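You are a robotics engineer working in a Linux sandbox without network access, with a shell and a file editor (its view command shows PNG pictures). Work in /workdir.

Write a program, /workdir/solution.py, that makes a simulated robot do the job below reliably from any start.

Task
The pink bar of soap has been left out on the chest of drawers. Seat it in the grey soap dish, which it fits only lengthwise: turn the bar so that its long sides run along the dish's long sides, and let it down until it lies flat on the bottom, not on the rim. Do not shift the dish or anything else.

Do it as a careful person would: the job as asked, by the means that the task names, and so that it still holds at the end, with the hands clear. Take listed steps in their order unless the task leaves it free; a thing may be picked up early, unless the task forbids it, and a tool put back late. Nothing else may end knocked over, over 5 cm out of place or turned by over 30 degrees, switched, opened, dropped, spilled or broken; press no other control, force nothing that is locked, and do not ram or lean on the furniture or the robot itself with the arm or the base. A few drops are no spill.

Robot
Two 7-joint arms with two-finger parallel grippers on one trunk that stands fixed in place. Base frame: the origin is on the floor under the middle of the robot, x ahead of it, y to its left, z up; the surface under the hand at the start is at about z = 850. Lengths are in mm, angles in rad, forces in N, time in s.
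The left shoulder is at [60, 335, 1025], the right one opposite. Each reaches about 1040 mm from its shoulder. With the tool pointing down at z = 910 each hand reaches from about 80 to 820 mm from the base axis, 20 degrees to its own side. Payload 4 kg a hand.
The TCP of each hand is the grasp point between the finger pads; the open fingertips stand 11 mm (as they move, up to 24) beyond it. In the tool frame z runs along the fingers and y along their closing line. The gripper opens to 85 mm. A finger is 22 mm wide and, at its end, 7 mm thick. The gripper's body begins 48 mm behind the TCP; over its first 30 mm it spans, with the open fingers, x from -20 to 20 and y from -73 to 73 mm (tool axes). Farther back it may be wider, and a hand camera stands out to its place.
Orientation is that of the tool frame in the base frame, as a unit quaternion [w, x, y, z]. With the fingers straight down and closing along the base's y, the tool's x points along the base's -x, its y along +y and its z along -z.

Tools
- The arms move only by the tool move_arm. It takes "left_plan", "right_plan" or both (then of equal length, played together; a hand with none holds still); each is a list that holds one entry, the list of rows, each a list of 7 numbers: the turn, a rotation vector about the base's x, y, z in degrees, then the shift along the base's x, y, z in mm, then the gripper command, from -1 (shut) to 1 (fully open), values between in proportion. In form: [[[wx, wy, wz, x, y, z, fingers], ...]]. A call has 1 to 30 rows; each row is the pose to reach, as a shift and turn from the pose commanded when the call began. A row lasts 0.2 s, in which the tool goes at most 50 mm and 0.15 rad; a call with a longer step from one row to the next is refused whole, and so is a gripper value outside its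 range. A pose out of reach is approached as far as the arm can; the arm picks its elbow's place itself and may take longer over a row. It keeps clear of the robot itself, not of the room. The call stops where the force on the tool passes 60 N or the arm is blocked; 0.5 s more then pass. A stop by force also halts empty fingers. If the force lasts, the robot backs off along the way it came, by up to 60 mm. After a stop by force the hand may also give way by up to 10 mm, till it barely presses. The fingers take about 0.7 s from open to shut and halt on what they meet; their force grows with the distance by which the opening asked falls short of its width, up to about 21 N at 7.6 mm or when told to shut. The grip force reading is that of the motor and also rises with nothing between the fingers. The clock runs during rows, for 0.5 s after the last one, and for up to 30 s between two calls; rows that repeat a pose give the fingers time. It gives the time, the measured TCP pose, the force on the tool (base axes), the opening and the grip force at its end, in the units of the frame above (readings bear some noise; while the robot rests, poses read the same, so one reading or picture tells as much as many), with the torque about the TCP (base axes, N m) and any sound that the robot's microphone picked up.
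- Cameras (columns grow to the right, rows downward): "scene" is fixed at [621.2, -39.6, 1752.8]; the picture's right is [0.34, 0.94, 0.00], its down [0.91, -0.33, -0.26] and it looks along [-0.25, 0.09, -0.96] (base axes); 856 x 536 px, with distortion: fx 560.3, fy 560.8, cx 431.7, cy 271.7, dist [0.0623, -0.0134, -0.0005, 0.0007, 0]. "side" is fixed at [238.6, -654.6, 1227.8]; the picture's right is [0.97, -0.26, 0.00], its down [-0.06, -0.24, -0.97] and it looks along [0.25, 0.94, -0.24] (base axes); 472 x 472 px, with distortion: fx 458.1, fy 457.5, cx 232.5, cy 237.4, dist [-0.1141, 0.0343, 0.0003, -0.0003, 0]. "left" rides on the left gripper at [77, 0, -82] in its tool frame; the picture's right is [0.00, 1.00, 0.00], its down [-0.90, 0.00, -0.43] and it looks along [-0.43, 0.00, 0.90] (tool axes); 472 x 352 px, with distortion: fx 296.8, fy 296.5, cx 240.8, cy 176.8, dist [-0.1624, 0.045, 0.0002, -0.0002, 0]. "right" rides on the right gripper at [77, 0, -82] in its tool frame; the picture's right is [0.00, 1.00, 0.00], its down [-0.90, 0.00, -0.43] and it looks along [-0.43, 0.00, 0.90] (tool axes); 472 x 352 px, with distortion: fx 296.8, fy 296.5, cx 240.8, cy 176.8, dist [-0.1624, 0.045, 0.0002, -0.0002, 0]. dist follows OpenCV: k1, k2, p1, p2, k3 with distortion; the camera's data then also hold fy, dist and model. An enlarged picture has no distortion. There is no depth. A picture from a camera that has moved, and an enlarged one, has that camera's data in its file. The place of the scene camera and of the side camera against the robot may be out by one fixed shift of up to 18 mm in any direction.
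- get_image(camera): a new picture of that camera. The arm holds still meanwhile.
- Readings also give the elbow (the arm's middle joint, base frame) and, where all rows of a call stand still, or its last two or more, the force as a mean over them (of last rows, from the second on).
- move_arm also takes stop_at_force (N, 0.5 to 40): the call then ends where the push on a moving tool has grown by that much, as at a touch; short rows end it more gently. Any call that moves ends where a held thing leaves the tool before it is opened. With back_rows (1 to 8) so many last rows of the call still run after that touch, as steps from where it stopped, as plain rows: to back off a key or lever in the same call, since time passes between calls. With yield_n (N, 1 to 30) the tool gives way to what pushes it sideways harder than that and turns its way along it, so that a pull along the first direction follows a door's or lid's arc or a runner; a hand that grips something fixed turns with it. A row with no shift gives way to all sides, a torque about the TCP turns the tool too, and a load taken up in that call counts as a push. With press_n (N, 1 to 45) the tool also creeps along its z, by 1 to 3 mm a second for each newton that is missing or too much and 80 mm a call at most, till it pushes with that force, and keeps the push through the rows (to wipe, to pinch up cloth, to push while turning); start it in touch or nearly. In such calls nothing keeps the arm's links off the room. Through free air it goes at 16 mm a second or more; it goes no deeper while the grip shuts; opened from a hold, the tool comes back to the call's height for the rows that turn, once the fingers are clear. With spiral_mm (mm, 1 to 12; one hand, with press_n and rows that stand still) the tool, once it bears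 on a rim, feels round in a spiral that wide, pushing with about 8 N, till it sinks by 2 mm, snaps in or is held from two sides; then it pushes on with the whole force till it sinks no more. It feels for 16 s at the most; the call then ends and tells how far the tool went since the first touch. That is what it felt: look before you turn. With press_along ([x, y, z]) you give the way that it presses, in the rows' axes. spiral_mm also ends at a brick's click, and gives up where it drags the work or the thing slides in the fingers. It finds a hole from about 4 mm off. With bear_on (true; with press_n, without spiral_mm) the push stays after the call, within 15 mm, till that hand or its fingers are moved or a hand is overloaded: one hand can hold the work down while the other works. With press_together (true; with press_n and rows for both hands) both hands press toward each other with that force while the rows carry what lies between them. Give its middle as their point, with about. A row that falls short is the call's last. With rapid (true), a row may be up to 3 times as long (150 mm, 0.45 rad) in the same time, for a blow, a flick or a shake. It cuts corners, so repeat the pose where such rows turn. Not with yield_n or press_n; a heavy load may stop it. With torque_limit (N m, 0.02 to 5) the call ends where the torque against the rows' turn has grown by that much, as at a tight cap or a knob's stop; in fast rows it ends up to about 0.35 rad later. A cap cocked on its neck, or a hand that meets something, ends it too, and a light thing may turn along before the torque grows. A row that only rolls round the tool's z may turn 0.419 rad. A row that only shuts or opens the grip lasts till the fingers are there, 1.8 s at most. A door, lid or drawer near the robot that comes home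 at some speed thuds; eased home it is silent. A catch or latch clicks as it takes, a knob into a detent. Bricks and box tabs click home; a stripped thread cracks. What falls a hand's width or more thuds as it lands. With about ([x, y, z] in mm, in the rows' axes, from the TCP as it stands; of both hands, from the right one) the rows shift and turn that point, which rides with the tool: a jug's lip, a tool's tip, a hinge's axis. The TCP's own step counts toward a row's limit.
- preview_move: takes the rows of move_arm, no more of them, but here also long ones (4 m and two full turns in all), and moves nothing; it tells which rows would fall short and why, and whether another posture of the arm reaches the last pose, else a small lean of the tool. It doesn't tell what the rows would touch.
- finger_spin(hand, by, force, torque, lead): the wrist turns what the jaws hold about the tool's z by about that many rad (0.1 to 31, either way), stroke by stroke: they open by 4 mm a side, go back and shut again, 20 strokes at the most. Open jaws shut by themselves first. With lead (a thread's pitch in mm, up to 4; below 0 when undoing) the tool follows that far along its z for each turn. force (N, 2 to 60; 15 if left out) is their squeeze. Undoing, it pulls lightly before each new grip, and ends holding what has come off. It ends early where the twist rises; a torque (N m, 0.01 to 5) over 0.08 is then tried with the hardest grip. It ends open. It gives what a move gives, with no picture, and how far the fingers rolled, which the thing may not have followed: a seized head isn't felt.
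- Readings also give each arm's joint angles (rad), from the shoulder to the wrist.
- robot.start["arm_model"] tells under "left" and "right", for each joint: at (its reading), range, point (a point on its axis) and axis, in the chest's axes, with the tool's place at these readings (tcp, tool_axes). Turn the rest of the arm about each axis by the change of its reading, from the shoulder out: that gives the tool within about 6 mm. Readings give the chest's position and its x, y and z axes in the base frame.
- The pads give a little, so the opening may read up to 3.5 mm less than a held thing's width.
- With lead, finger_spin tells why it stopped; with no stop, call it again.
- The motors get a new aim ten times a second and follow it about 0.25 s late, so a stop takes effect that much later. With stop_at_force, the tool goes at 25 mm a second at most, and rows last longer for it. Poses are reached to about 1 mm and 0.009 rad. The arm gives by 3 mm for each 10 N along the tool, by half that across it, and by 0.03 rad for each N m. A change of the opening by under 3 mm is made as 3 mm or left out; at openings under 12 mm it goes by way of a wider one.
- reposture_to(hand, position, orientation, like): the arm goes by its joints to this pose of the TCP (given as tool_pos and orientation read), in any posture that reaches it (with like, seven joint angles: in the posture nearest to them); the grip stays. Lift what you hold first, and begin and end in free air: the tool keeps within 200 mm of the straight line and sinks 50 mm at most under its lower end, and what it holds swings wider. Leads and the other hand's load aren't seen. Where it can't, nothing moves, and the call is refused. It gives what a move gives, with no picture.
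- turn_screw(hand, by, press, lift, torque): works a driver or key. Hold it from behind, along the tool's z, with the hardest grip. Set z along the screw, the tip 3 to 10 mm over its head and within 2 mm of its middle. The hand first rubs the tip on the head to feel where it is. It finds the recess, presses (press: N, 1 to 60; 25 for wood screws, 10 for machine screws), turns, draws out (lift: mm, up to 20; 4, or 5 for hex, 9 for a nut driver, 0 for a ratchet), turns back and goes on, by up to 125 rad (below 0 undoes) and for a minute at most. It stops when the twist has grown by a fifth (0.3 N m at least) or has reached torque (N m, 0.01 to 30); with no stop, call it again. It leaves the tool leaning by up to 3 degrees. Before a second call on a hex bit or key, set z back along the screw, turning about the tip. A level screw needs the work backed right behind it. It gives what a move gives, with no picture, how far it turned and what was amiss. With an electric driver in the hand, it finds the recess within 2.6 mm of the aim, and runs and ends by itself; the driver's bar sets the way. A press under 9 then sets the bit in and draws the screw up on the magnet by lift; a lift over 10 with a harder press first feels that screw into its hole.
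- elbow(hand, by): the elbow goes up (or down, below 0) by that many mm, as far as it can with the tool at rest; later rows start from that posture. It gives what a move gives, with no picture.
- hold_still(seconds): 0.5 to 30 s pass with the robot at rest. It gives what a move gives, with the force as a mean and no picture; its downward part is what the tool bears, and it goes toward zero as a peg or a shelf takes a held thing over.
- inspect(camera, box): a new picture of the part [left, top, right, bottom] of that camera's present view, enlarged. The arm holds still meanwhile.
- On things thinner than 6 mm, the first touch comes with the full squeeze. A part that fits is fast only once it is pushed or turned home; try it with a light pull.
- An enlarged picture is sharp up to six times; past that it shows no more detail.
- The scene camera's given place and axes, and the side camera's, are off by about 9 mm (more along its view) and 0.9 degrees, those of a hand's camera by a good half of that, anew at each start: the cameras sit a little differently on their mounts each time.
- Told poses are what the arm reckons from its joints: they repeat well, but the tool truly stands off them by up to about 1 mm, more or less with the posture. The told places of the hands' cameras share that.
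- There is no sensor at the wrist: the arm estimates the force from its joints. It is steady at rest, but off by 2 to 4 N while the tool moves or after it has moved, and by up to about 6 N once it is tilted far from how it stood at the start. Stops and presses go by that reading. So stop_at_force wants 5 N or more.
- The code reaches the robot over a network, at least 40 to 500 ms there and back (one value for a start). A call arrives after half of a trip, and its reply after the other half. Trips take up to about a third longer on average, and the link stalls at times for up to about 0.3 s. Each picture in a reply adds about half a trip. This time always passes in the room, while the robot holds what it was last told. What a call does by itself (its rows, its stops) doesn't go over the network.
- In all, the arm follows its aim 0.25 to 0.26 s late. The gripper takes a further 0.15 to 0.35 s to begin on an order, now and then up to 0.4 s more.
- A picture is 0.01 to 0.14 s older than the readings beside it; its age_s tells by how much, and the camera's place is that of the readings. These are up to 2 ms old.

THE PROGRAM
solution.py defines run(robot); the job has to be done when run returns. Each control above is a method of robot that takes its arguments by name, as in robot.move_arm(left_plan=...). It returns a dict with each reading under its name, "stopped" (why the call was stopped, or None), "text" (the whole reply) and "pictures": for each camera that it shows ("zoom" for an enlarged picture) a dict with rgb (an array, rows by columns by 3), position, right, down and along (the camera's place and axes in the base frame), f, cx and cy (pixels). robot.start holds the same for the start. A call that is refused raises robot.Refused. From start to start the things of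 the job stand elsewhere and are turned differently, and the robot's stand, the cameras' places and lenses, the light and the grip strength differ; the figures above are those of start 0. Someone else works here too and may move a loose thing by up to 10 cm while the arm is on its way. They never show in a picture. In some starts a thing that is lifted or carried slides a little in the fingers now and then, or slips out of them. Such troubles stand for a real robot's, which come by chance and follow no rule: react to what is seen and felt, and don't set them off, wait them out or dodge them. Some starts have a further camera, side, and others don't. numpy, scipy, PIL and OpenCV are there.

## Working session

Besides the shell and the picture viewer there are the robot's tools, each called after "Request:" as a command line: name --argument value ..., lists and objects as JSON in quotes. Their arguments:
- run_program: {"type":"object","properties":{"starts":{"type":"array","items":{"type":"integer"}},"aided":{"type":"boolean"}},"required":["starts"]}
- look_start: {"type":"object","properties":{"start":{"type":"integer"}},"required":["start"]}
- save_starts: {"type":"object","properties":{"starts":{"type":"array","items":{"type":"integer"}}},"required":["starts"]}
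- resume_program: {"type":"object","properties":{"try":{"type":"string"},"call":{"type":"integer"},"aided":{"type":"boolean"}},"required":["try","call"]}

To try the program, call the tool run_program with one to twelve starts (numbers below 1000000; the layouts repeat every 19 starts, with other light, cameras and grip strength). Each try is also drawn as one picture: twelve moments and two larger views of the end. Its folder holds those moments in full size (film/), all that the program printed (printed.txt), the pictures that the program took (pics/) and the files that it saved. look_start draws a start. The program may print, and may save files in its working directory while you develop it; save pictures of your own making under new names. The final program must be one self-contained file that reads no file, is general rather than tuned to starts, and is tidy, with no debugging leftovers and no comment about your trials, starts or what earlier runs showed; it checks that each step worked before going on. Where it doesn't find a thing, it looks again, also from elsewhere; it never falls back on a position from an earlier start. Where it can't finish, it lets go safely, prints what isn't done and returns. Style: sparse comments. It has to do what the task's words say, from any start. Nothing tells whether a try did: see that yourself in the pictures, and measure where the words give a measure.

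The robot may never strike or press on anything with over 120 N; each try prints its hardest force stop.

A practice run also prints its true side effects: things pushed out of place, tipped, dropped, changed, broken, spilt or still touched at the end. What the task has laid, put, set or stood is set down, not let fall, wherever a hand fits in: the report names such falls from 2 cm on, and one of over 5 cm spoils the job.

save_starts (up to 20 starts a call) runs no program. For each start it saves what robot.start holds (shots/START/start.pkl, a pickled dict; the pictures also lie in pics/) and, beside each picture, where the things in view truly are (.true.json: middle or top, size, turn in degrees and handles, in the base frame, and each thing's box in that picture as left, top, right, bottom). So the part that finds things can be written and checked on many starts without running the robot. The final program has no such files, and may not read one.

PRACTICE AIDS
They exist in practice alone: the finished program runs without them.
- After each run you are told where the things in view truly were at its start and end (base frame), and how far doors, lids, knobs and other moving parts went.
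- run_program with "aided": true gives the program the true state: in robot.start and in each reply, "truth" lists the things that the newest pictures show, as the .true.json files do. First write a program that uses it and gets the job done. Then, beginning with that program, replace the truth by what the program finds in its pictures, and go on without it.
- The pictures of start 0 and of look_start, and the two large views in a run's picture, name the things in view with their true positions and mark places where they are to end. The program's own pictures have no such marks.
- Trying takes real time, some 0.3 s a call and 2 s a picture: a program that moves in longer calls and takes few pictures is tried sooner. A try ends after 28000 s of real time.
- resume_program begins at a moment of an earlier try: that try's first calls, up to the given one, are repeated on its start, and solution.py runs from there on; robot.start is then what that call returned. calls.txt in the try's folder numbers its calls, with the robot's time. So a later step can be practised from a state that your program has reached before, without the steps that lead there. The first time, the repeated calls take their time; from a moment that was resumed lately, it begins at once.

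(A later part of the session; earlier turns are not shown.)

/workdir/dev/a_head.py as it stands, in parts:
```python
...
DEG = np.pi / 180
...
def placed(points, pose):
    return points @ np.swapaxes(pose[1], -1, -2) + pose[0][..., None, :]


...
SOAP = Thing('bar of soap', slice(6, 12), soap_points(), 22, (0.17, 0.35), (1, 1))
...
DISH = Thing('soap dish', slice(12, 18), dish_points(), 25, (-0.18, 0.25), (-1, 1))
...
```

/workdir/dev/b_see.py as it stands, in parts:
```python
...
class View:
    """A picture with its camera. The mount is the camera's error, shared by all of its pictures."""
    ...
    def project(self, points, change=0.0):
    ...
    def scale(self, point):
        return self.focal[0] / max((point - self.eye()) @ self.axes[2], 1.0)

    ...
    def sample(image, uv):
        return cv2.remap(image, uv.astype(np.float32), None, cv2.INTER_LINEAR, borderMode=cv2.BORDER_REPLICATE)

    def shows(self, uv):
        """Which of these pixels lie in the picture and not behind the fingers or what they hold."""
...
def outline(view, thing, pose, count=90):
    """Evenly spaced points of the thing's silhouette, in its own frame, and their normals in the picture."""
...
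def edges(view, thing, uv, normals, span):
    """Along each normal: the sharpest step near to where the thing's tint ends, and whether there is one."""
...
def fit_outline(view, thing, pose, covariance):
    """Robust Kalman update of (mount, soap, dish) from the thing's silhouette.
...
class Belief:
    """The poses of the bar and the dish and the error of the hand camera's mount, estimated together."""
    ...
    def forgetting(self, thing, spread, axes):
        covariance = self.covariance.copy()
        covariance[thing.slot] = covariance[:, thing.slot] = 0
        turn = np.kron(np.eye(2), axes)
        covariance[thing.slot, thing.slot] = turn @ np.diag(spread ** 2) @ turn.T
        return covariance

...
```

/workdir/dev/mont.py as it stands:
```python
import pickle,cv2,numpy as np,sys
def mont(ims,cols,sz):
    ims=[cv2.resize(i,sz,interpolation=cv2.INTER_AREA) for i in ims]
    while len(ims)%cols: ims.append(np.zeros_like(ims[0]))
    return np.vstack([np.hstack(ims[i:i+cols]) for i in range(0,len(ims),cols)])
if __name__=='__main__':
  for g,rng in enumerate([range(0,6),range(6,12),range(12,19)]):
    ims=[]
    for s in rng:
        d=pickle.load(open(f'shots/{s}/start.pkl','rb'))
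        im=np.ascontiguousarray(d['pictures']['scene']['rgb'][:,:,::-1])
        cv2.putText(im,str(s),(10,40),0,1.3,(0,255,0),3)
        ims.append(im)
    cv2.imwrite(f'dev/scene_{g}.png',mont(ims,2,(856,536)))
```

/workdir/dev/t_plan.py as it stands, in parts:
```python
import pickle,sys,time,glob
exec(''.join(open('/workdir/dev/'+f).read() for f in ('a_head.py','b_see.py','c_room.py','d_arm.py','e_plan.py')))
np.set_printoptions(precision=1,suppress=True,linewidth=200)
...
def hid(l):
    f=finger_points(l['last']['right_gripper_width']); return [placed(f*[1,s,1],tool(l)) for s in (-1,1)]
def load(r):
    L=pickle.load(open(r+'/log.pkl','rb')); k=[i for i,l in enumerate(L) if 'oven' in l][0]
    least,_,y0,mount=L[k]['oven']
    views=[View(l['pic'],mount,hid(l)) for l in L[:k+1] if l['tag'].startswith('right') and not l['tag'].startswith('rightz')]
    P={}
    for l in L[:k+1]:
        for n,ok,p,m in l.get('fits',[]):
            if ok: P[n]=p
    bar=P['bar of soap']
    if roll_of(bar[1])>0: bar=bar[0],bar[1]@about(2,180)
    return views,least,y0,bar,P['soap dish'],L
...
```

Request:
run_program --starts '[25,28,39,44]' --aided true

```text
start 25: the program ran to its end; ended at 248 s after 256 calls; force stops 0; side effects: none; picture: runs/026_start25/film.png
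truly, at the start (base frame, mm): bar of soap middle [562.0, 324.0, 865.0], turned 73.0 degrees; soap dish middle [660.0, 150.0, 862.0], turned 90.0 degrees; mini oven temperature dial middle [433.0, 409.0, 1042.0], turned to -0.0 degrees (shut 0.0, open 270.0); mini oven timer dial middle [433.0, 409.0, 944.0], turned to 0.0 degrees (shut 0.0, open 270.0); mini oven door middle [447.0, 629.0, 993.0], turned to -0.0 degrees (shut 0.0, open 88.0); polymer clay bear middle [531.0, 115.0, 857.0], turned -100.0 degrees; small baking tin middle [530.0, 150.0, 857.0], turned 90.0 degrees; polymer clay heart middle [529.0, 185.0, 857.0], turned -100.0 degrees; dial middle [730.0, 20.0, 898.0], turned to 0.0 degrees (shut 0.0, open 355.0); kitchen timer middle [730.0, 20.0, 867.0], turned -90.0 degrees; top chest drawer middle [560.0, 400.0, 721.0], slid to 0.0 (shut 0.0, open 393.0)
truly, at the end (base frame, mm): bar of soap middle [660.0, 148.0, 874.0], turned 90.0 degrees; soap dish middle [658.0, 148.0, 862.0], turned 90.0 degrees; mini oven temperature dial middle [433.0, 409.0, 1042.0], turned to -0.0 degrees (shut 0.0, open 270.0); dial middle [730.0, 20.0, 898.0], turned to 0.0 degrees (shut 0.0, open 355.0); kitchen timer middle [730.0, 20.0, 867.0], turned -90.0 degrees; mini oven timer dial middle [433.0, 409.0, 944.0], turned to 0.0 degrees (shut 0.0, open 270.0); polymer clay bear middle [531.0, 115.0, 857.0], turned -100.0 degrees; small baking tin middle [530.0, 150.0, 857.0], turned 90.0 degrees; polymer clay heart middle [521.0, 189.0, 857.0], turned -118.0 degrees; mini oven door middle [447.0, 629.0, 993.0], turned to -0.0 degrees (shut 0.0, open 88.0)
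truly, parts that move: mini oven temperature dial turns from 0 (shut) to 270 (open) degrees: -0 at the start, -0 to -0 on the way, -0 at the end; mini oven timer dial turns from 0 (shut) to 270 (open) degrees: 0 at the start, 0 to 0 on the way, 0 at the end; mini oven door turns from 0 (shut) to 88 (open) degrees: -0 at the start, -0 to -0 on the way, -0 at the end; dial turns from 0 (shut) to 355 (open) degrees: 0 at the start, 0 to 0 on the way, 0 at the end; top chest drawer slides from 0 (shut) to 393 (open) mm: 0 at the start, 0 to 0 on the way, 0 at the end; second chest drawer slides from 0 (shut) to 393 (open) mm: 0 at the start, 0 to 0 on the way, 0 at the end
DROP 15 [29.  0. 19.] yaw 14 tilt 16
END 1 [ 1. -3. 12.] t 0 dish moved [-2. -1.] 0.0
DROP 55 [12.  6. 12.] yaw -10 tilt 11
END 1 [ 2. -4. 12.] t 0 dish moved [ 0. -1.] 0.0
DROP 94 [ 1. 92. 11.] yaw 34 tilt 8
END 1 [ 0. -2. 12.] t 0 dish moved [0. 0.] 0.0
cpu 38

start 28: the program ran to its end; ended at 381 s after 270 calls; force stops 0; side effects: soap was pushed out of place; picture: runs/026_start28/film.png
truly, at the start (base frame, mm): bar of soap middle [667.0, 71.0, 865.0], turned -17.0 degrees; soap dish middle [652.0, -50.0, 862.0], turned 90.0 degrees; mini oven temperature dial middle [383.0, 208.0, 1042.0], turned to -0.0 degrees (shut 0.0, open 270.0); mini oven timer dial middle [383.0, 208.0, 944.0], turned to 0.0 degrees (shut 0.0, open 270.0); mini oven door middle [397.0, 429.0, 993.0], turned to -0.0 degrees (shut 0.0, open 88.0); polymer clay bear middle [523.0, -85.0, 857.0], turned -100.0 degrees; small baking tin middle [522.0, -50.0, 857.0], turned 90.0 degrees; polymer clay heart middle [521.0, -15.0, 857.0], turned -100.0 degrees
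truly, at the end (base frame, mm): bar of soap middle [680.0, 5.0, 874.0], turned -50.0 degrees; soap dish middle [684.0, -7.0, 862.0], turned 108.0 degrees; mini oven door middle [397.0, 429.0, 993.0], turned to -0.0 degrees (shut 0.0, open 88.0); dial middle [722.0, -180.0, 898.0], turned to 0.0 degrees (shut 0.0, open 355.0); mini oven plug middle [838.0, 0.0, 1050.0], turned -90.0 degrees; mini oven temperature dial middle [383.0, 208.0, 1042.0], turned to -0.0 degrees (shut 0.0, open 270.0); kitchen timer middle [722.0, -180.0, 867.0], turned -90.0 degrees; polymer clay bear middle [523.0, -85.0, 857.0], turned -100.0 degrees; small baking tin middle [522.0, -50.0, 857.0], turned 90.0 degrees; polymer clay heart middle [521.0, -15.0, 857.0], turned -100.0 degrees; mini oven timer dial middle [383.0, 208.0, 944.0], turned to 0.0 degrees (shut 0.0, open 270.0); mini oven cord middle [793.0, 72.0, 890.0]
truly, parts that move: mini oven temperature dial turns from 0 (shut) to 270 (open) degrees: -0 at the start, -0 to -0 on the way, -0 at the end; mini oven timer dial turns from 0 (shut) to 270 (open) degrees: 0 at the start, 0 to 0 on the way, 0 at the end; mini oven door turns from 0 (shut) to 88 (open) degrees: -0 at the start, -0 to -0 on the way, -0 at the end; dial turns from 0 (shut) to 355 (open) degrees: 0 at the start, 0 to 0 on the way, 0 at the end; top chest drawer slides from 0 (shut) to 393 (open) mm: 0 at the start, 0 to 0 on the way, 0 at the end; second chest drawer slides from 0 (shut) to 393 (open) mm: 0 at the start, 0 to 0 on the way, 0 at the end
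DROP 16 [35. 71. 18.] yaw 83 tilt 21
END 1 [-0.  2. 12.] t 0 dish moved [0. 0.] 0.0
DROP 57 [-13.  -4.  12.] yaw -19 tilt 0
Setback: the hand does not fit at the bar.
Setback: the hand does not fit at the bar.
Setback: the hand does not fit at the bar.
Setback: the hand does not fit at the bar.
Setback: the hand does not fit at the bar.
Setback: the hand does not fit at the bar.
Setback: the hand does not fit at the bar.
END -1 [13.  0. 12.] t 2 dish moved [32. 43.] 18.0
cpu 59

start 39: the program ran to its end; ended at 166 s after 140 calls; force stops 0; side effects: none; picture: runs/026_start39/film.png
truly, at the start (base frame, mm): bar of soap middle [376.0, 55.0, 865.0], turned 75.0 degrees; soap dish middle [557.0, 0.0, 862.0], turned 143.0 degrees; mini oven temperature dial middle [383.0, 158.0, 1042.0], turned to -0.0 degrees (shut 0.0, open 270.0); mini oven door middle [397.0, 379.0, 993.0], turned to -0.0 degrees (shut 0.0, open 88.0); mini oven timer dial middle [383.0, 158.0, 944.0], turned to 0.0 degrees (shut 0.0, open 270.0); polymer clay bear middle [381.0, -135.0, 857.0], turned -100.0 degrees; small baking tin middle [380.0, -100.0, 857.0], turned 90.0 degrees; polymer clay heart middle [379.0, -65.0, 857.0], turned -100.0 degrees; dial middle [580.0, -230.0, 898.0], turned to 0.0 degrees (shut 0.0, open 355.0); kitchen timer middle [580.0, -230.0, 867.0], turned -90.0 degrees; mini oven plug middle [838.0, -50.0, 1050.0], turned -90.0 degrees; mini oven cord middle [793.0, 22.0, 890.0]; top chest drawer middle [510.0, 150.0, 721.0], slid to 0.0 (shut 0.0, open 393.0)
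truly, at the end (base frame, mm): bar of soap middle [556.0, -1.0, 874.0], turned 143.0 degrees; soap dish middle [557.0, 0.0, 862.0], turned 143.0 degrees; mini oven door middle [397.0, 379.0, 993.0], turned to -0.0 degrees (shut 0.0, open 88.0); dial middle [580.0, -230.0, 898.0], turned to 0.0 degrees (shut 0.0, open 355.0); kitchen timer middle [580.0, -230.0, 867.0], turned -90.0 degrees; polymer clay bear middle [381.0, -135.0, 857.0], turned -100.0 degrees; mini oven temperature dial middle [383.0, 158.0, 1042.0], turned to -0.0 degrees (shut 0.0, open 270.0); small baking tin middle [380.0, -100.0, 857.0], turned 90.0 degrees; polymer clay heart middle [379.0, -65.0, 857.0], turned -100.0 degrees; mini oven plug middle [838.0, -50.0, 1050.0], turned -90.0 degrees; mini oven timer dial middle [383.0, 158.0, 944.0], turned to 0.0 degrees (shut 0.0, open 270.0); mini oven cord middle [793.0, 22.0, 890.0]
truly, parts that move: mini oven temperature dial turns from 0 (shut) to 270 (open) degrees: -0 at the start, -0 to -0 on the way, -0 at the end; mini oven door turns from 0 (shut) to 88 (open) degrees: -0 at the start, -0 to -0 on the way, -0 at the end; mini oven timer dial turns from 0 (shut) to 270 (open) degrees: 0 at the start, 0 to 0 on the way, 0 at the end; dial turns from 0 (shut) to 355 (open) degrees: 0 at the start, 0 to 0 on the way, 0 at the end; top chest drawer slides from 0 (shut) to 393 (open) mm: 0 at the start, 0 to 0 on the way, 0 at the end; second chest drawer slides from 0 (shut) to 393 (open) mm: 0 at the start, 0 to 0 on the way, 0 at the end
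DROP 14 [ 86. -30.  16.] yaw -22 tilt 25
END 2 [ 0.  1. 12.] t 0 dish moved [0. 0.] 0.0
no grasp
cpu 21

start 44: the program ran to its end; ended at 213 s after 236 calls; force stops 0; side effects: none; picture: runs/026_start44/film.png
truly, at the start (base frame, mm): bar of soap middle [562.0, 324.0, 865.0], turned 73.0 degrees; soap dish middle [660.0, 150.0, 862.0], turned 90.0 degrees; mini oven temperature dial middle [433.0, 409.0, 1042.0], turned to -0.0 degrees (shut 0.0, open 270.0); mini oven timer dial middle [433.0, 409.0, 944.0], turned to 0.0 degrees (shut 0.0, open 270.0); mini oven door middle [447.0, 629.0, 993.0], turned to -0.0 degrees (shut 0.0, open 88.0); polymer clay heart middle [529.0, 185.0, 857.0], turned -100.0 degrees; polymer clay bear middle [531.0, 115.0, 857.0], turned -100.0 degrees; small baking tin middle [530.0, 150.0, 857.0], turned 90.0 degrees; top chest drawer middle [560.0, 400.0, 721.0], slid to 0.0 (shut 0.0, open 393.0); dial middle [730.0, 20.0, 898.0], turned to 0.0 degrees (shut 0.0, open 355.0)
truly, at the end (base frame, mm): bar of soap middle [652.0, 157.0, 874.0], turned 84.0 degrees; soap dish middle [661.0, 150.0, 862.0], turned 90.0 degrees; mini oven temperature dial middle [433.0, 409.0, 1042.0], turned to -0.0 degrees (shut 0.0, open 270.0); dial middle [730.0, 20.0, 898.0], turned to 0.0 degrees (shut 0.0, open 355.0); kitchen timer middle [730.0, 20.0, 867.0], turned -90.0 degrees; mini oven timer dial middle [433.0, 409.0, 944.0], turned to 0.0 degrees (shut 0.0, open 270.0); polymer clay bear middle [531.0, 115.0, 857.0], turned -100.0 degrees; small baking tin middle [530.0, 150.0, 857.0], turned 90.0 degrees; polymer clay heart middle [529.0, 185.0, 857.0], turned -100.0 degrees; mini oven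 door middle [447.0, 629.0, 993.0], turned to -0.0 degrees (shut 0.0, open 88.0)
truly, parts that move: mini oven temperature dial turns from 0 (shut) to 270 (open) degrees: -0 at the start, -0 to -0 on the way, -0 at the end; mini oven timer dial turns from 0 (shut) to 270 (open) degrees: 0 at the start, 0 to 0 on the way, 0 at the end; mini oven door turns from 0 (shut) to 88 (open) degrees: -0 at the start, -0 to -0 on the way, -0 at the end; top chest drawer slides from 0 (shut) to 393 (open) mm: 0 at the start, 0 to 0 on the way, 0 at the end; dial turns from 0 (shut) to 355 (open) degrees: 0 at the start, 0 to 0 on the way, 0 at the end; second chest drawer slides from 0 (shut) to 393 (open) mm: 0 at the start, 0 to 0 on the way, 0 at the end
DROP 17 [ 5.  8. 17.] yaw -27 tilt 20
END 1 [-1. -4. 12.] t 0 dish moved [1. 0.] 0.0
DROP 57 [ 7.  9. 12.] yaw -6 tilt 11
Setback: the bar was moved.
Setback: the bar was moved.
Setback: the bar was moved.
END 3 [ 7.  9. 12.] t 11 dish moved [0. 0.] 0.0
no grasp
cpu 35
```

```bash
cd /workdir; sed -n '/DROP 57/,$p' runs/026_start28/full.txt | grep -v '# held' | cut -c1-150 | head -75
```

```text
DROP 57 [-13.  -4.  12.] yaw -19 tilt 0
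      mv 127 183.0 [575.4, -151.0, 1195.1] [-0.6, 1.9, -1.8] 75.6  q7 2.61/2.66
      mv 128 184.4 [575.6, -150.7, 1194.6] [-0.4, 1.7, -1.4] 85.2  q7 2.61/2.65
    rightz130 soap err [-0.5 -0.8 -0.7] -0.1 roll -3.9 pitch -0.5 /0 z 874
    rightz131 dish err [-1.2 -0.9 -1.4] -0.2 roll 0.1 pitch -0.1 /0 z 862
      mv 133 190.5 [643.0, -106.9, 1164.9] [-1.5, -0.1, -0.6] 85.2  q7 1.28/1.28
    rightz135 soap err [-0.7 -1.1  0.1] -0.2 roll -4.7 pitch 0.8 /0 z 874
    rightz136 dish err [-1.2 -1.1 -1.2] -0.2 roll 0.1 pitch -0.2 /0 z 862
      mv 138 195.4 [601.0, -220.4, 1169.1] [-0.6, 0.4, -1.1] 85.2  q7 1.45/1.44
    rightz140 soap err [-0.8 -1.   0.1] -0.1 roll -4.8 pitch 0.8 /0 z 874
    rightz141 dish err [-1.3 -1.  -1.2] -0.2 roll 0.1 pitch -0.2 /0 z 862
      mv 143 205.6 [617.4, -51.4, 950.9] [-1.2, -0.5, 2.0] 85.2  q7 -1.01/-1.53
      mv 144 207.1 [617.7, -50.6, 951.2] [-0.9, -0.1, 2.3] 70.4  q7 -1.01/-1.53
    rightz146 soap err [-1.1 -0.7  0. ] -0.1 roll -4.9 pitch 0.7 /0 z 874
      mv 147 211.3 [628.2, -54.9, 933.6] [0.3, -0.7, 0.1] 70.4  q7 -1.01/-1.55
      mv 148 213.5 [647.7, -60.9, 915.3] [-0.4, 0.2, 1.1] 70.4  q7 -0.98/-1.52
    right149 soap err [-1.1 -0.5  0.4] -0.1 roll -5.0 pitch 0.7 /0 z 874
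      mv 150 215.9 [647.9, -60.9, 905.7] [-1.7, 1.6, 2.5] 70.4 stopped in row 4 (right hand): the force on the tool changed by as much as was asked; t
      mv 151 217.8 [647.2, -60.2, 904.4] [-2.9, 1.2, 9.8] 71.2  q7 -1.00/-1.58
      mv 152 224.2 [734.2, 3.3, 881.3] [-2.3, -2.0, 11.0] 72.4  q7 -0.99/-1.37
      mv 153 231.1 [733.5, 5.0, 883.2] [-0.3, 0.2, 4.3] 70.8  q7 -0.99/-1.36
      mv 154 232.7 [733.7, 4.4, 889.6] [-1.5, 0.5, 1.7] 70.4  q7 -0.99/-1.35
  slide t233 w 70.4 [680   5 874] y-50 t2 [684  -7 862] y108 t0
      mv 155 234.7 [706.8, 13.2, 928.4] [0.1, 0.3, 0.4] 70.4  q7 -1.00/-1.35
    rightz157 soap err [-1.3  0.1 -3.2] -1.5 roll 22.9 pitch 4.3 /2 z 874
      mv 160 244.4 [568.0, -83.4, 1198.1] [-0.1, 0.4, -0.3] 70.4  q7 2.46/2.57
      mv 161 245.9 [568.0, -83.4, 1198.0] [-0.2, 0.4, -0.2] 85.2  q7 2.46/2.57
    rightz163 soap err [-1.4 -0.1 -1.2] -0.4 roll -2.9 pitch -0.3 /2 z 874
    rightz164 dish err [-2.7 -1.5 -0.2] 0.1 roll -0.5 pitch -0.1 /0 z 862
      mv 166 252.0 [651.2, -61.6, 1163.5] [-0.6, 1.2, -1.3] 85.2  q7 1.23/1.28
    rightz168 soap err [-1.5 -0.5 -0.4] -0.1 roll -3.4 pitch -0.2 /2 z 874
    rightz169 dish err [-1.5 -1.4 -0.8] 0.2 roll -0.6 pitch -0.1 /0 z 862
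      mv 171 256.7 [624.5, -180.2, 1170.3] [-1.4, 0.4, 0.4] 85.2  q7 1.33/1.37
    rightz173 soap err [-1.3 -0.6 -0.1] -0.2 roll -3.2 pitch -0.1 /2 z 874
    rightz174 dish err [-1.4 -1.5 -1.1] 0.3 roll -0.4 pitch -0.1 /0 z 862
  slide t257 w 85.2 [680   5 874] y-50 t2 [684  -7 862] y108 t0
Setback: the hand does not fit at the bar.
  let_go t257 w 85.2 [680   5 874] y-50 t2 [684  -7 862] y108 t0
      mv 177 265.9 [566.8, -82.1, 1196.7] [0.0, 0.8, -0.3] 85.2  q7 2.46/2.57
    rightz179 soap err [-1.4 -0.7 -0.3] -0.2 roll -3.2 pitch -0.1 /2 z 874
    rightz180 dish err [-1.5 -1.6 -1.3] 0.3 roll -0.5 pitch -0.1 /0 z 862
      mv 182 272.2 [651.9, -62.0, 1164.7] [-1.7, -0.4, -1.4] 85.2  q7 1.22/1.28
    rightz184 soap err [-1.6 -0.9 -0. ] -0.2 roll -3.3 pitch -0.1 /2 z 874
    rightz185 dish err [-1.6 -1.7 -1.3] 0.3 roll -0.5 pitch -0.1 /0 z 862
      mv 187 276.8 [625.3, -180.3, 1169.8] [-1.5, 1.1, 0.1] 85.2  q7 1.33/1.37
    rightz189 soap err [-1.5 -0.5  0. ] -0.2 roll -3.3 pitch -0.0 /2 z 874
    rightz190 dish err [-1.7 -1.3 -1.4] 0.3 roll -0.3 pitch -0.1 /0 z 862
  slide t277 w 85.2 [680   5 874] y-50 t2 [684  -7 862] y108 t0
Setback: the hand does not fit at the bar.
  let_go t277 w 85.2 [680   5 874] y-50 t2 [684  -7 862] y108 t0
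      mv 193 286.2 [567.0, -83.0, 1197.8] [-0.7, 0.7, 0.2] 85.2  q7 2.46/2.57
    rightz195 soap err [-1.4 -0.8 -0.2] -0.2 roll -3.3 pitch -0.1 /2 z 874
    rightz196 dish err [-1.4 -1.6 -1.5] 0.3 roll -0.4 pitch -0.1 /0 z 862
      mv 198 292.6 [652.0, -62.1, 1163.6] [0.0, -0.8, -1.9] 85.2  q7 1.23/1.29
    rightz200 soap err [-1.5 -0.8 -0.1] -0.2 roll -3.3 pitch -0.1 /2 z 874
    rightz201 dish err [-1.6 -1.6 -1.4] 0.3 roll -0.4 pitch -0.1 /0 z 862
      mv 203 297.3 [624.9, -179.8, 1170.2] [0.4, 0.1, -0.1] 85.2  q7 1.30/1.36
    rightz205 soap err [-1.4 -0.6 -0.1] -0.2 roll -3.3 pitch -0.0 /2 z 874
    rightz206 dish err [-1.4 -1.3 -1.5] 0.3 roll -0.3 pitch -0.1 /0 z 862
  slide t297 w 85.2 [680   5 874] y-50 t2 [684  -7 862] y108 t0
Setback: the hand does not fit at the bar.
  let_go t297 w 85.2 [680   5 874] y-50 t2 [684  -7 862] y108 t0
      mv 209 306.6 [566.8, -82.3, 1197.5] [-0.1, -0.4, 0.3] 85.2  q7 2.46/2.57
    rightz211 soap err [-1.4 -0.7 -0.2] -0.2 roll -3.3 pitch -0.0 /2 z 874
    rightz212 dish err [-2.2 -1.9 -0.3] 0.3 roll -0.4 pitch -0.1 /0 z 862
      mv 214 312.7 [651.5, -62.2, 1163.9] [2.0, 1.0, 0.0] 85.2  q7 1.22/1.28
    rightz216 soap err [-1.4 -0.9 -0.1] -0.2 roll -3.3 pitch -0.0 /2 z 874
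    rightz217 dish err [-1.5 -1.7 -0.8] 0.3 roll -0.4 pitch -0.1 /0 z 862
      mv 219 317.4 [625.2, -180.7, 1169.7] [0.7, 0.4, 1.3] 85.2  q7 1.31/1.36
    rightz221 soap err [-1.5 -0.6  0.1] -0.2 roll -3.3 pitch -0.0 /2 z 874
    rightz222 dish err [-1.5 -1.4 -1. ] 0.3 roll -0.3 pitch -0.1 /0 z 862
  slide t317 w 85.2 [680   5 874] y-50 t2 [684  -7 862] y108 t0
Setback: the hand does not fit at the bar.
  let_go t317 w 85.2 [680   5 874] y-50 t2 [684  -7 862] y108 t0
      mv 225 326.8 [566.5, -82.6, 1198.5] [2.1, 0.2, -1.1] 85.2  q7 2.45/2.57
```

```bash
cd /workdir; sed -n '/DROP 57/,$p' runs/026_start44/full.txt | grep -v '# held' | grep -v '   mv' | cut -c1-150 | head -40; grep -h -A9 DROP runs/026_start*/full.txt | grep -E 'DROP|soap'| cut -c1-120
```

```text
DROP 57 [ 7.  9. 12.] yaw -6 tilt 11
    rightz131 soap err [ 0.5  0.6 -0. ] -0.1 roll 5.0 pitch 0.4 /11 z 874
    rightz132 dish err [-0.  -0.4 -0.1] -0.1 roll -0.1 pitch -0.2 /0 z 862
    rightz136 soap err [0.1 0.3 0.8] -0.4 roll 5.4 pitch 0.0 /11 z 874
    rightz137 dish err [ 0.1 -0.5 -0. ] -0.0 roll -0.1 pitch -0.2 /0 z 862
    rightz141 soap err [0.3 0.2 0.9] -0.4 roll 5.5 pitch -0.1 /11 z 874
    rightz142 dish err [ 0.1 -0.5  0. ] -0.0 roll -0.1 pitch -0.2 /0 z 862
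    rightz147 soap err [-0.2  0.6  0.8] -0.3 roll 5.4 pitch -0.0 /11 z 874
    right150 soap err [-0.1 -1.   5.7] 0.9 roll 10.4 pitch 16.3 /11 z 874
  slide t136 w 70.3 [652 157 874] y84 t11 [661 150 862] y90 t0
Setback: the bar was moved.
  let_go t137 w 70.3 [652 157 874] y84 t11 [661 150 862] y90 t0
    rightz157 soap err [ 0.5  0.8 -0.2] 0.0 roll 4.7 pitch 0.4 /11 z 874
    rightz158 dish err [-0.  -0.3 -0.2] -0.1 roll -0.1 pitch -0.2 /0 z 862
    rightz162 soap err [0.2 0.5 0.6] -0.3 roll 5.2 pitch -0.0 /11 z 874
    rightz163 dish err [ 0.1 -0.3 -0.2] -0.0 roll -0.1 pitch -0.2 /0 z 862
    rightz167 soap err [0.3 0.5 0.7] -0.3 roll 5.2 pitch -0.1 /11 z 874
    rightz168 dish err [ 0.1 -0.2 -0.1] 0.0 roll -0.1 pitch -0.2 /0 z 862
    rightz173 soap err [-0.2  0.4  0.7] -0.3 roll 5.1 pitch -0.0 /11 z 874
    right176 soap err [-0.  -1.3  5.8] 0.6 roll 9.3 pitch 16.1 /11 z 874
  slide t161 w 70.3 [652 157 874] y84 t11 [661 150 862] y90 t0
Setback: the bar was moved.
  let_go t162 w 70.3 [652 157 874] y84 t11 [661 150 862] y90 t0
    rightz183 soap err [0.6 0.8 0.1] -0.1 roll 4.8 pitch 0.3 /11 z 874
    rightz184 dish err [ 0.1 -0.1 -0.2] -0.0 roll -0.1 pitch -0.2 /0 z 862
    rightz188 soap err [0.2 0.4 0.8] -0.4 roll 5.2 pitch -0.1 /11 z 874
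    rightz189 dish err [ 0.1 -0.4 -0.1] -0.0 roll -0.1 pitch -0.2 /0 z 862
    rightz193 soap err [0.2 0.3 0.7] -0.4 roll 5.2 pitch -0.2 /11 z 874
    rightz194 dish err [ 0.1 -0.4 -0.2] 0.0 roll -0.1 pitch -0.2 /0 z 862
    rightz199 soap err [-0.1  0.7  0.6] -0.3 roll 5.1 pitch -0.1 /11 z 874
    right202 soap err [ 0.3 -1.   6. ] 0.6 roll 8.9 pitch 16.6 /11 z 874
  slide t185 w 70.3 [652 157 874] y84 t11 [661 150 862] y90 t0
Setback: the bar was moved.
  let_go t186 w 70.3 [652 157 874] y84 t11 [661 150 862] y90 t0
    rightz209 soap err [ 0.2  0.9 -0.1] -0.0 roll 4.9 pitch 0.3 /11 z 874
    rightz210 dish err [-0.1 -0.1 -0.3] -0.0 roll -0.1 pitch -0.2 /0 z 862
    rightz214 soap err [0.2 0.4 0.6] -0.3 roll 5.2 pitch -0.0 /11 z 874
    rightz215 dish err [ 0.  -0.3 -0.2] -0.0 roll -0.1 pitch -0.2 /0 z 862
    rightz219 soap err [0.1 0.3 0.7] -0.3 roll 5.3 pitch -0.1 /11 z 874
    rightz220 dish err [-0.1 -0.5 -0.3] 0.0 roll -0.1 pitch -0.2 /0 z 862
DROP 15 [29.  0. 19.] yaw 14 tilt 16
    rightz41 soap err [-1.2 -0.1 -1.3] -1.1 roll -5.3 pitch 15.7 /16 z 881
    rightz46 soap err [-1.7 -0.7 -0.2] -0.5 roll -4.5 pitch 16.8 /16 z 881
    rightz51 soap err [-1.8 -0.6  0. ] -0.5 roll -4.5 pitch 16.8 /16 z 881
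DROP 55 [12.  6. 12.] yaw -10 tilt 11
    rightz126 soap err [-1.   0.4  0.1] 0.7 roll 4.6 pitch 0.1 /11 z 874
    rightz131 soap err [-2.   0.1  1.5] 0.4 roll 5.5 pitch -0.5 /11 z 874
    rightz136 soap err [-1.8 -0.2  1.5] 0.4 roll 5.4 pitch -0.5 /11 z 874
DROP 94 [ 1. 92. 11.] yaw 34 tilt 8
    rightz208 soap err [-0.7 -0.2 -0.3] 0.2 roll -6.7 pitch -8.6 /8 z 873
    rightz213 soap err [-1.  -0.2  0.1] 0.2 roll -6.1 pitch -8.9 /8 z 873
    rightz218 soap err [-1.1 -0.6  0.2] 0.3 roll -5.9 pitch -8.8 /8 z 873
DROP 16 [35. 71. 18.] yaw 83 tilt 21
    rightz43 soap err [-0.4 -1.3 -0.6] 0.5 roll 1.9 pitch 19.6 /21 z 880
    rightz48 soap err [-0.7 -1.7  0. ] -0.0 roll -0.4 pitch 21.4 /21 z 880
    rightz53 soap err [-0.4 -1.  -0.1] -0.3 roll -1.7 pitch 21.2 /21 z 880
DROP 57 [-13.  -4.  12.] yaw -19 tilt 0
    rightz130 soap err [-0.5 -0.8 -0.7] -0.1 roll -3.9 pitch -0.5 /0 z 874
    rightz135 soap err [-0.7 -1.1  0.1] -0.2 roll -4.7 pitch 0.8 /0 z 874
    rightz140 soap err [-0.8 -1.   0.1] -0.1 roll -4.8 pitch 0.8 /0 z 874
DROP 14 [ 86. -30.  16.] yaw -22 tilt 25
    rightz42 soap err [  4.7   1.8 -14.1] 12.5 roll -6.9 pitch -3.8 /25 z 878
    rightz47 soap err [-1.  -1.2 -3.8] 1.6 roll -5.4 pitch -24.4 /25 z 878
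DROP 17 [ 5.  8. 17.] yaw -27 tilt 20
    rightz46 soap err [ 0.8  0.5 -1.5] -0.6 roll 11.9 pitch -6.3 /20 z 879
    rightz51 soap err [ 0.4  0.2 -0.2] -0.9 roll 12.4 pitch -6.8 /20 z 879
    rightz56 soap err [ 0.5  0.1 -0.1] -0.9 roll 12.4 pitch -6.9 /20 z 879
DROP 57 [ 7.  9. 12.] yaw -6 tilt 11
    rightz131 soap err [ 0.5  0.6 -0. ] -0.1 roll 5.0 pitch 0.4 /11 z 874
    rightz136 soap err [0.1 0.3 0.8] -0.4 roll 5.4 pitch 0.0 /11 z 874
    rightz141 soap err [0.3 0.2 0.9] -0.4 roll 5.5 pitch -0.1 /11 z 874
```

```bash
cd /workdir; cat > dev/t_fit.py <<'E'
import sys; sys.path.insert(0,'/workdir/dev')
from t_plan import *
from mont import mont
L=pickle.load(open(sys.argv[1]+'/log.pkl','rb')); ims=[]
for tag in sys.argv[2:]:
    l=[l for l in L if l['tag']==tag][0]
    im=np.ascontiguousarray(l['pic']['rgb'][:,:,::-1]); k=min(640/im.shape[1],480/im.shape[0]); im=cv2.resize(im,None,fx=k,fy=k,interpolation=cv2.INTER_CUBIC)
    for n,ok,p,m in l.get('fits',[]):
        v=View(l['pic'],m,hid(l)); th=SOAP if 'bar' in n else DISH
        pts,_=outline(v,th,p); uv=v.project(placed(pts,p))
        for u,s in zip(uv,v.shows(uv)): cv2.circle(im,tuple(((u+.5)*k).astype(int).tolist()),1,(0,255,0) if s and ok else (0,0,255),-1)
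    c=np.zeros((480,640,3),np.uint8); c[:im.shape[0],:im.shape[1]]=im[:480,:640]; cv2.putText(c,tag,(5,20),0,.6,(0,255,0),2); ims.append(c)
cv2.imwrite('/workdir/dev/m.png',mont(ims,min(len(ims),2),(640,480)))
E
python3 dev/t_fit.py runs/026_start44 rightz147 right150
```

```text
(no output)
```

View /workdir/dev/m.png

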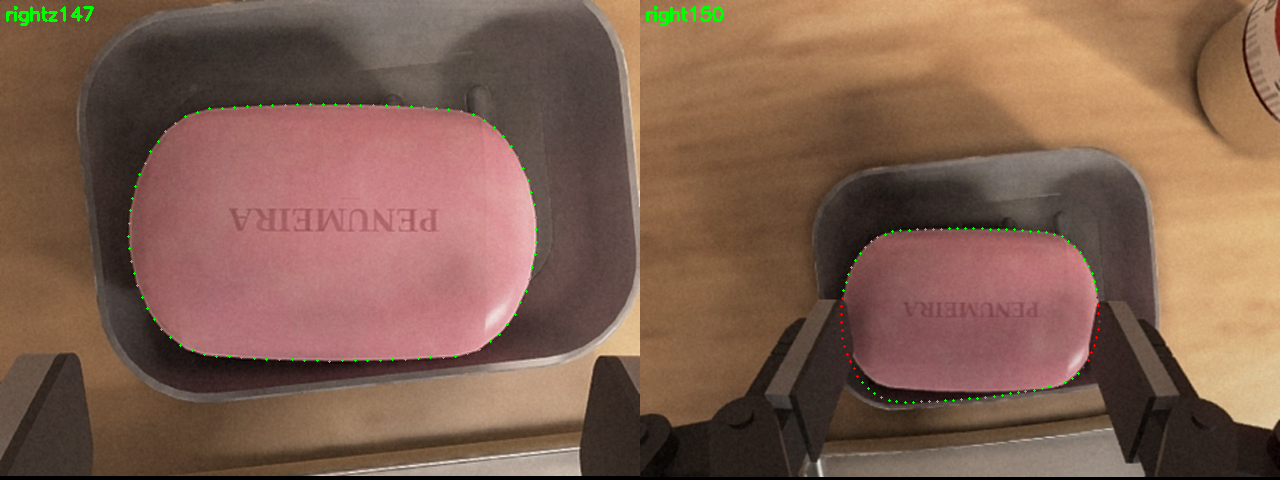

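```bash
cd /workdir; cat > dev/t_join.py <<'E'
import sys; sys.path.insert(0,'/workdir/dev')
from t_plan import *
L=pickle.load(open('runs/026_start44/log.pkl','rb'))
i=[k for k,l in enumerate(L) if l['tag']=='right150'][0]
n,ok,p,m=[f for l in L[:i] for f in l.get('fits',[]) if 'bar' in f[0]][-1]
v=View(L[i]['pic'],m,hid(L[i])); B=Belief(); B.covariance[:6,:6]=np.diag(np.r_[.3,.3,.5,[.1*DEG]*3]**2)
for sp in (B.DRIFT,B.ANYHOW):
    ch,cov,vis,fit=fit_outline(v,SOAP,p,B.forgetting(SOAP,sp,p[1])); print(ch[6:9],ch[9:12]/DEG,vis,fit)
pts,nr=outline(v,SOAP,p); uv=v.project(placed(pts,p)); sc=v.scale(p[0])
f,st=edges(v,SOAP,uv,nr,1.5*sc); print(np.c_[uv,np.sum((f-uv)*nr,1)/sc,st,v.shows(uv)][::2].T)
t=np.arange(-12,30,2.)
for k in np.argsort(-uv[:,1])[:16:5]:
    line=(uv[k]+nr[k]*t[:,None])[None]; print((100*v.sample(v.tint@SOAP.contrast,line)[0]).astype(int)); print(np.exp(v.sample(v.logs,line)[0,:,0]).astype(int))
E
python3 dev/t_join.py
```

```text
[ 0.2 -0.  -0. ] [-0.  0. -0.] 0.7777777777777778 0.5
[ 0.2 -1.6  4.8] [16.7  3.7  0.4] 0.7666666666666667 0.6666666666666666
[[338.  336.7 333.9 328.9 322.2 313.1 302.  290.4 278.6 266.9 255.2 243.5 231.7 220.  208.3 196.6 184.9 173.8 164.7 157.7 152.8 149.9 148.6 149.  151.3 155.4 161.2 169.1 179.  190.4 202.1 213.8
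  225.5 237.3 249.  260.8 272.5 284.2 295.9 307.3 317.3 325.3 331.1 335.2 337.5]
 [232.  243.6 255.  265.7 275.2 282.6 286.4 287.4 288.2 288.6 288.9 289.1 288.8 288.4 287.9 286.9 285.8 282.2 274.9 265.6 254.9 243.5 231.9 220.2 208.8 197.8 187.7 179.1 173.3 170.8 170.1 169.5
  169.3 169.  169.1 169.4 169.7 170.4 171.2 173.6 179.3 187.8 197.9 208.8 220.3]
 [ -4.1  -4.4  -4.8  -4.4   2.6   1.4  -0.4   0.6   0.7   1.    1.5   2.    2.6   3.3   4.    2.2   1.1  -0.1  -0.2  -4.6  -4.6  -4.2  -4.4  -4.7  -0.   -0.    2.8   0.4   0.4   0.4   0.4   0.5
    0.4   0.3   0.4   0.5   0.4   0.4   0.4   0.4   0.1   0.2   0.    0.   -4.7]
 [  0.    0.    0.    0.    0.    1.    1.    1.    1.    1.    1.    1.    1.    1.    1.    1.    1.    1.    1.    0.    0.    0.    0.    0.    1.    1.    1.    1.    1.    1.    1.    1.
    1.    1.    1.    1.    1.    1.    1.    1.    1.    1.    1.    1.    0. ]
 [  0.    0.    0.    0.    1.    1.    1.    1.    1.    1.    1.    1.    1.    1.    1.    1.    1.    1.    1.    0.    0.    0.    0.    0.    1.    1.    1.    1.    1.    1.    1.    1.
    1.    1.    1.    1.    1.    1.    1.    1.    1.    1.    1.    1.    0. ]]
[ 48  48  47  49  49  45  55  58  19   8   4   4   4   3   2   3   0   0  -3  -9 -13]
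[159 162 167 165 170 165  78  46  60  94 118 129 126 131 133 137 130 121  99  73  60]
[48 49 51 53 53 46 53 30 11  9  5  5  5  5  3  3  0 -3 -4 -3 -3]
[168 173 173 173 172 185  78  56 103 110 131 129 128 135 139 140 129 108  79  65 100]
[52 50 51 53 52 45 40 17 10  6  6  4  3  6  4  3  1  0  0 -1 -2]
[177 179 177 180 184 186  92 108 118 139 139 140 141 144 143 135 111  83  64  94 109]
[53 51 50 48 48 43 39 13  5  5  5  3  2  2  3  1  1 -2 -6 -2  0]
[182 188 190 190 192 192  87 114 140 147 147 144 149 151 149 131 106  77  59 109 110]
```

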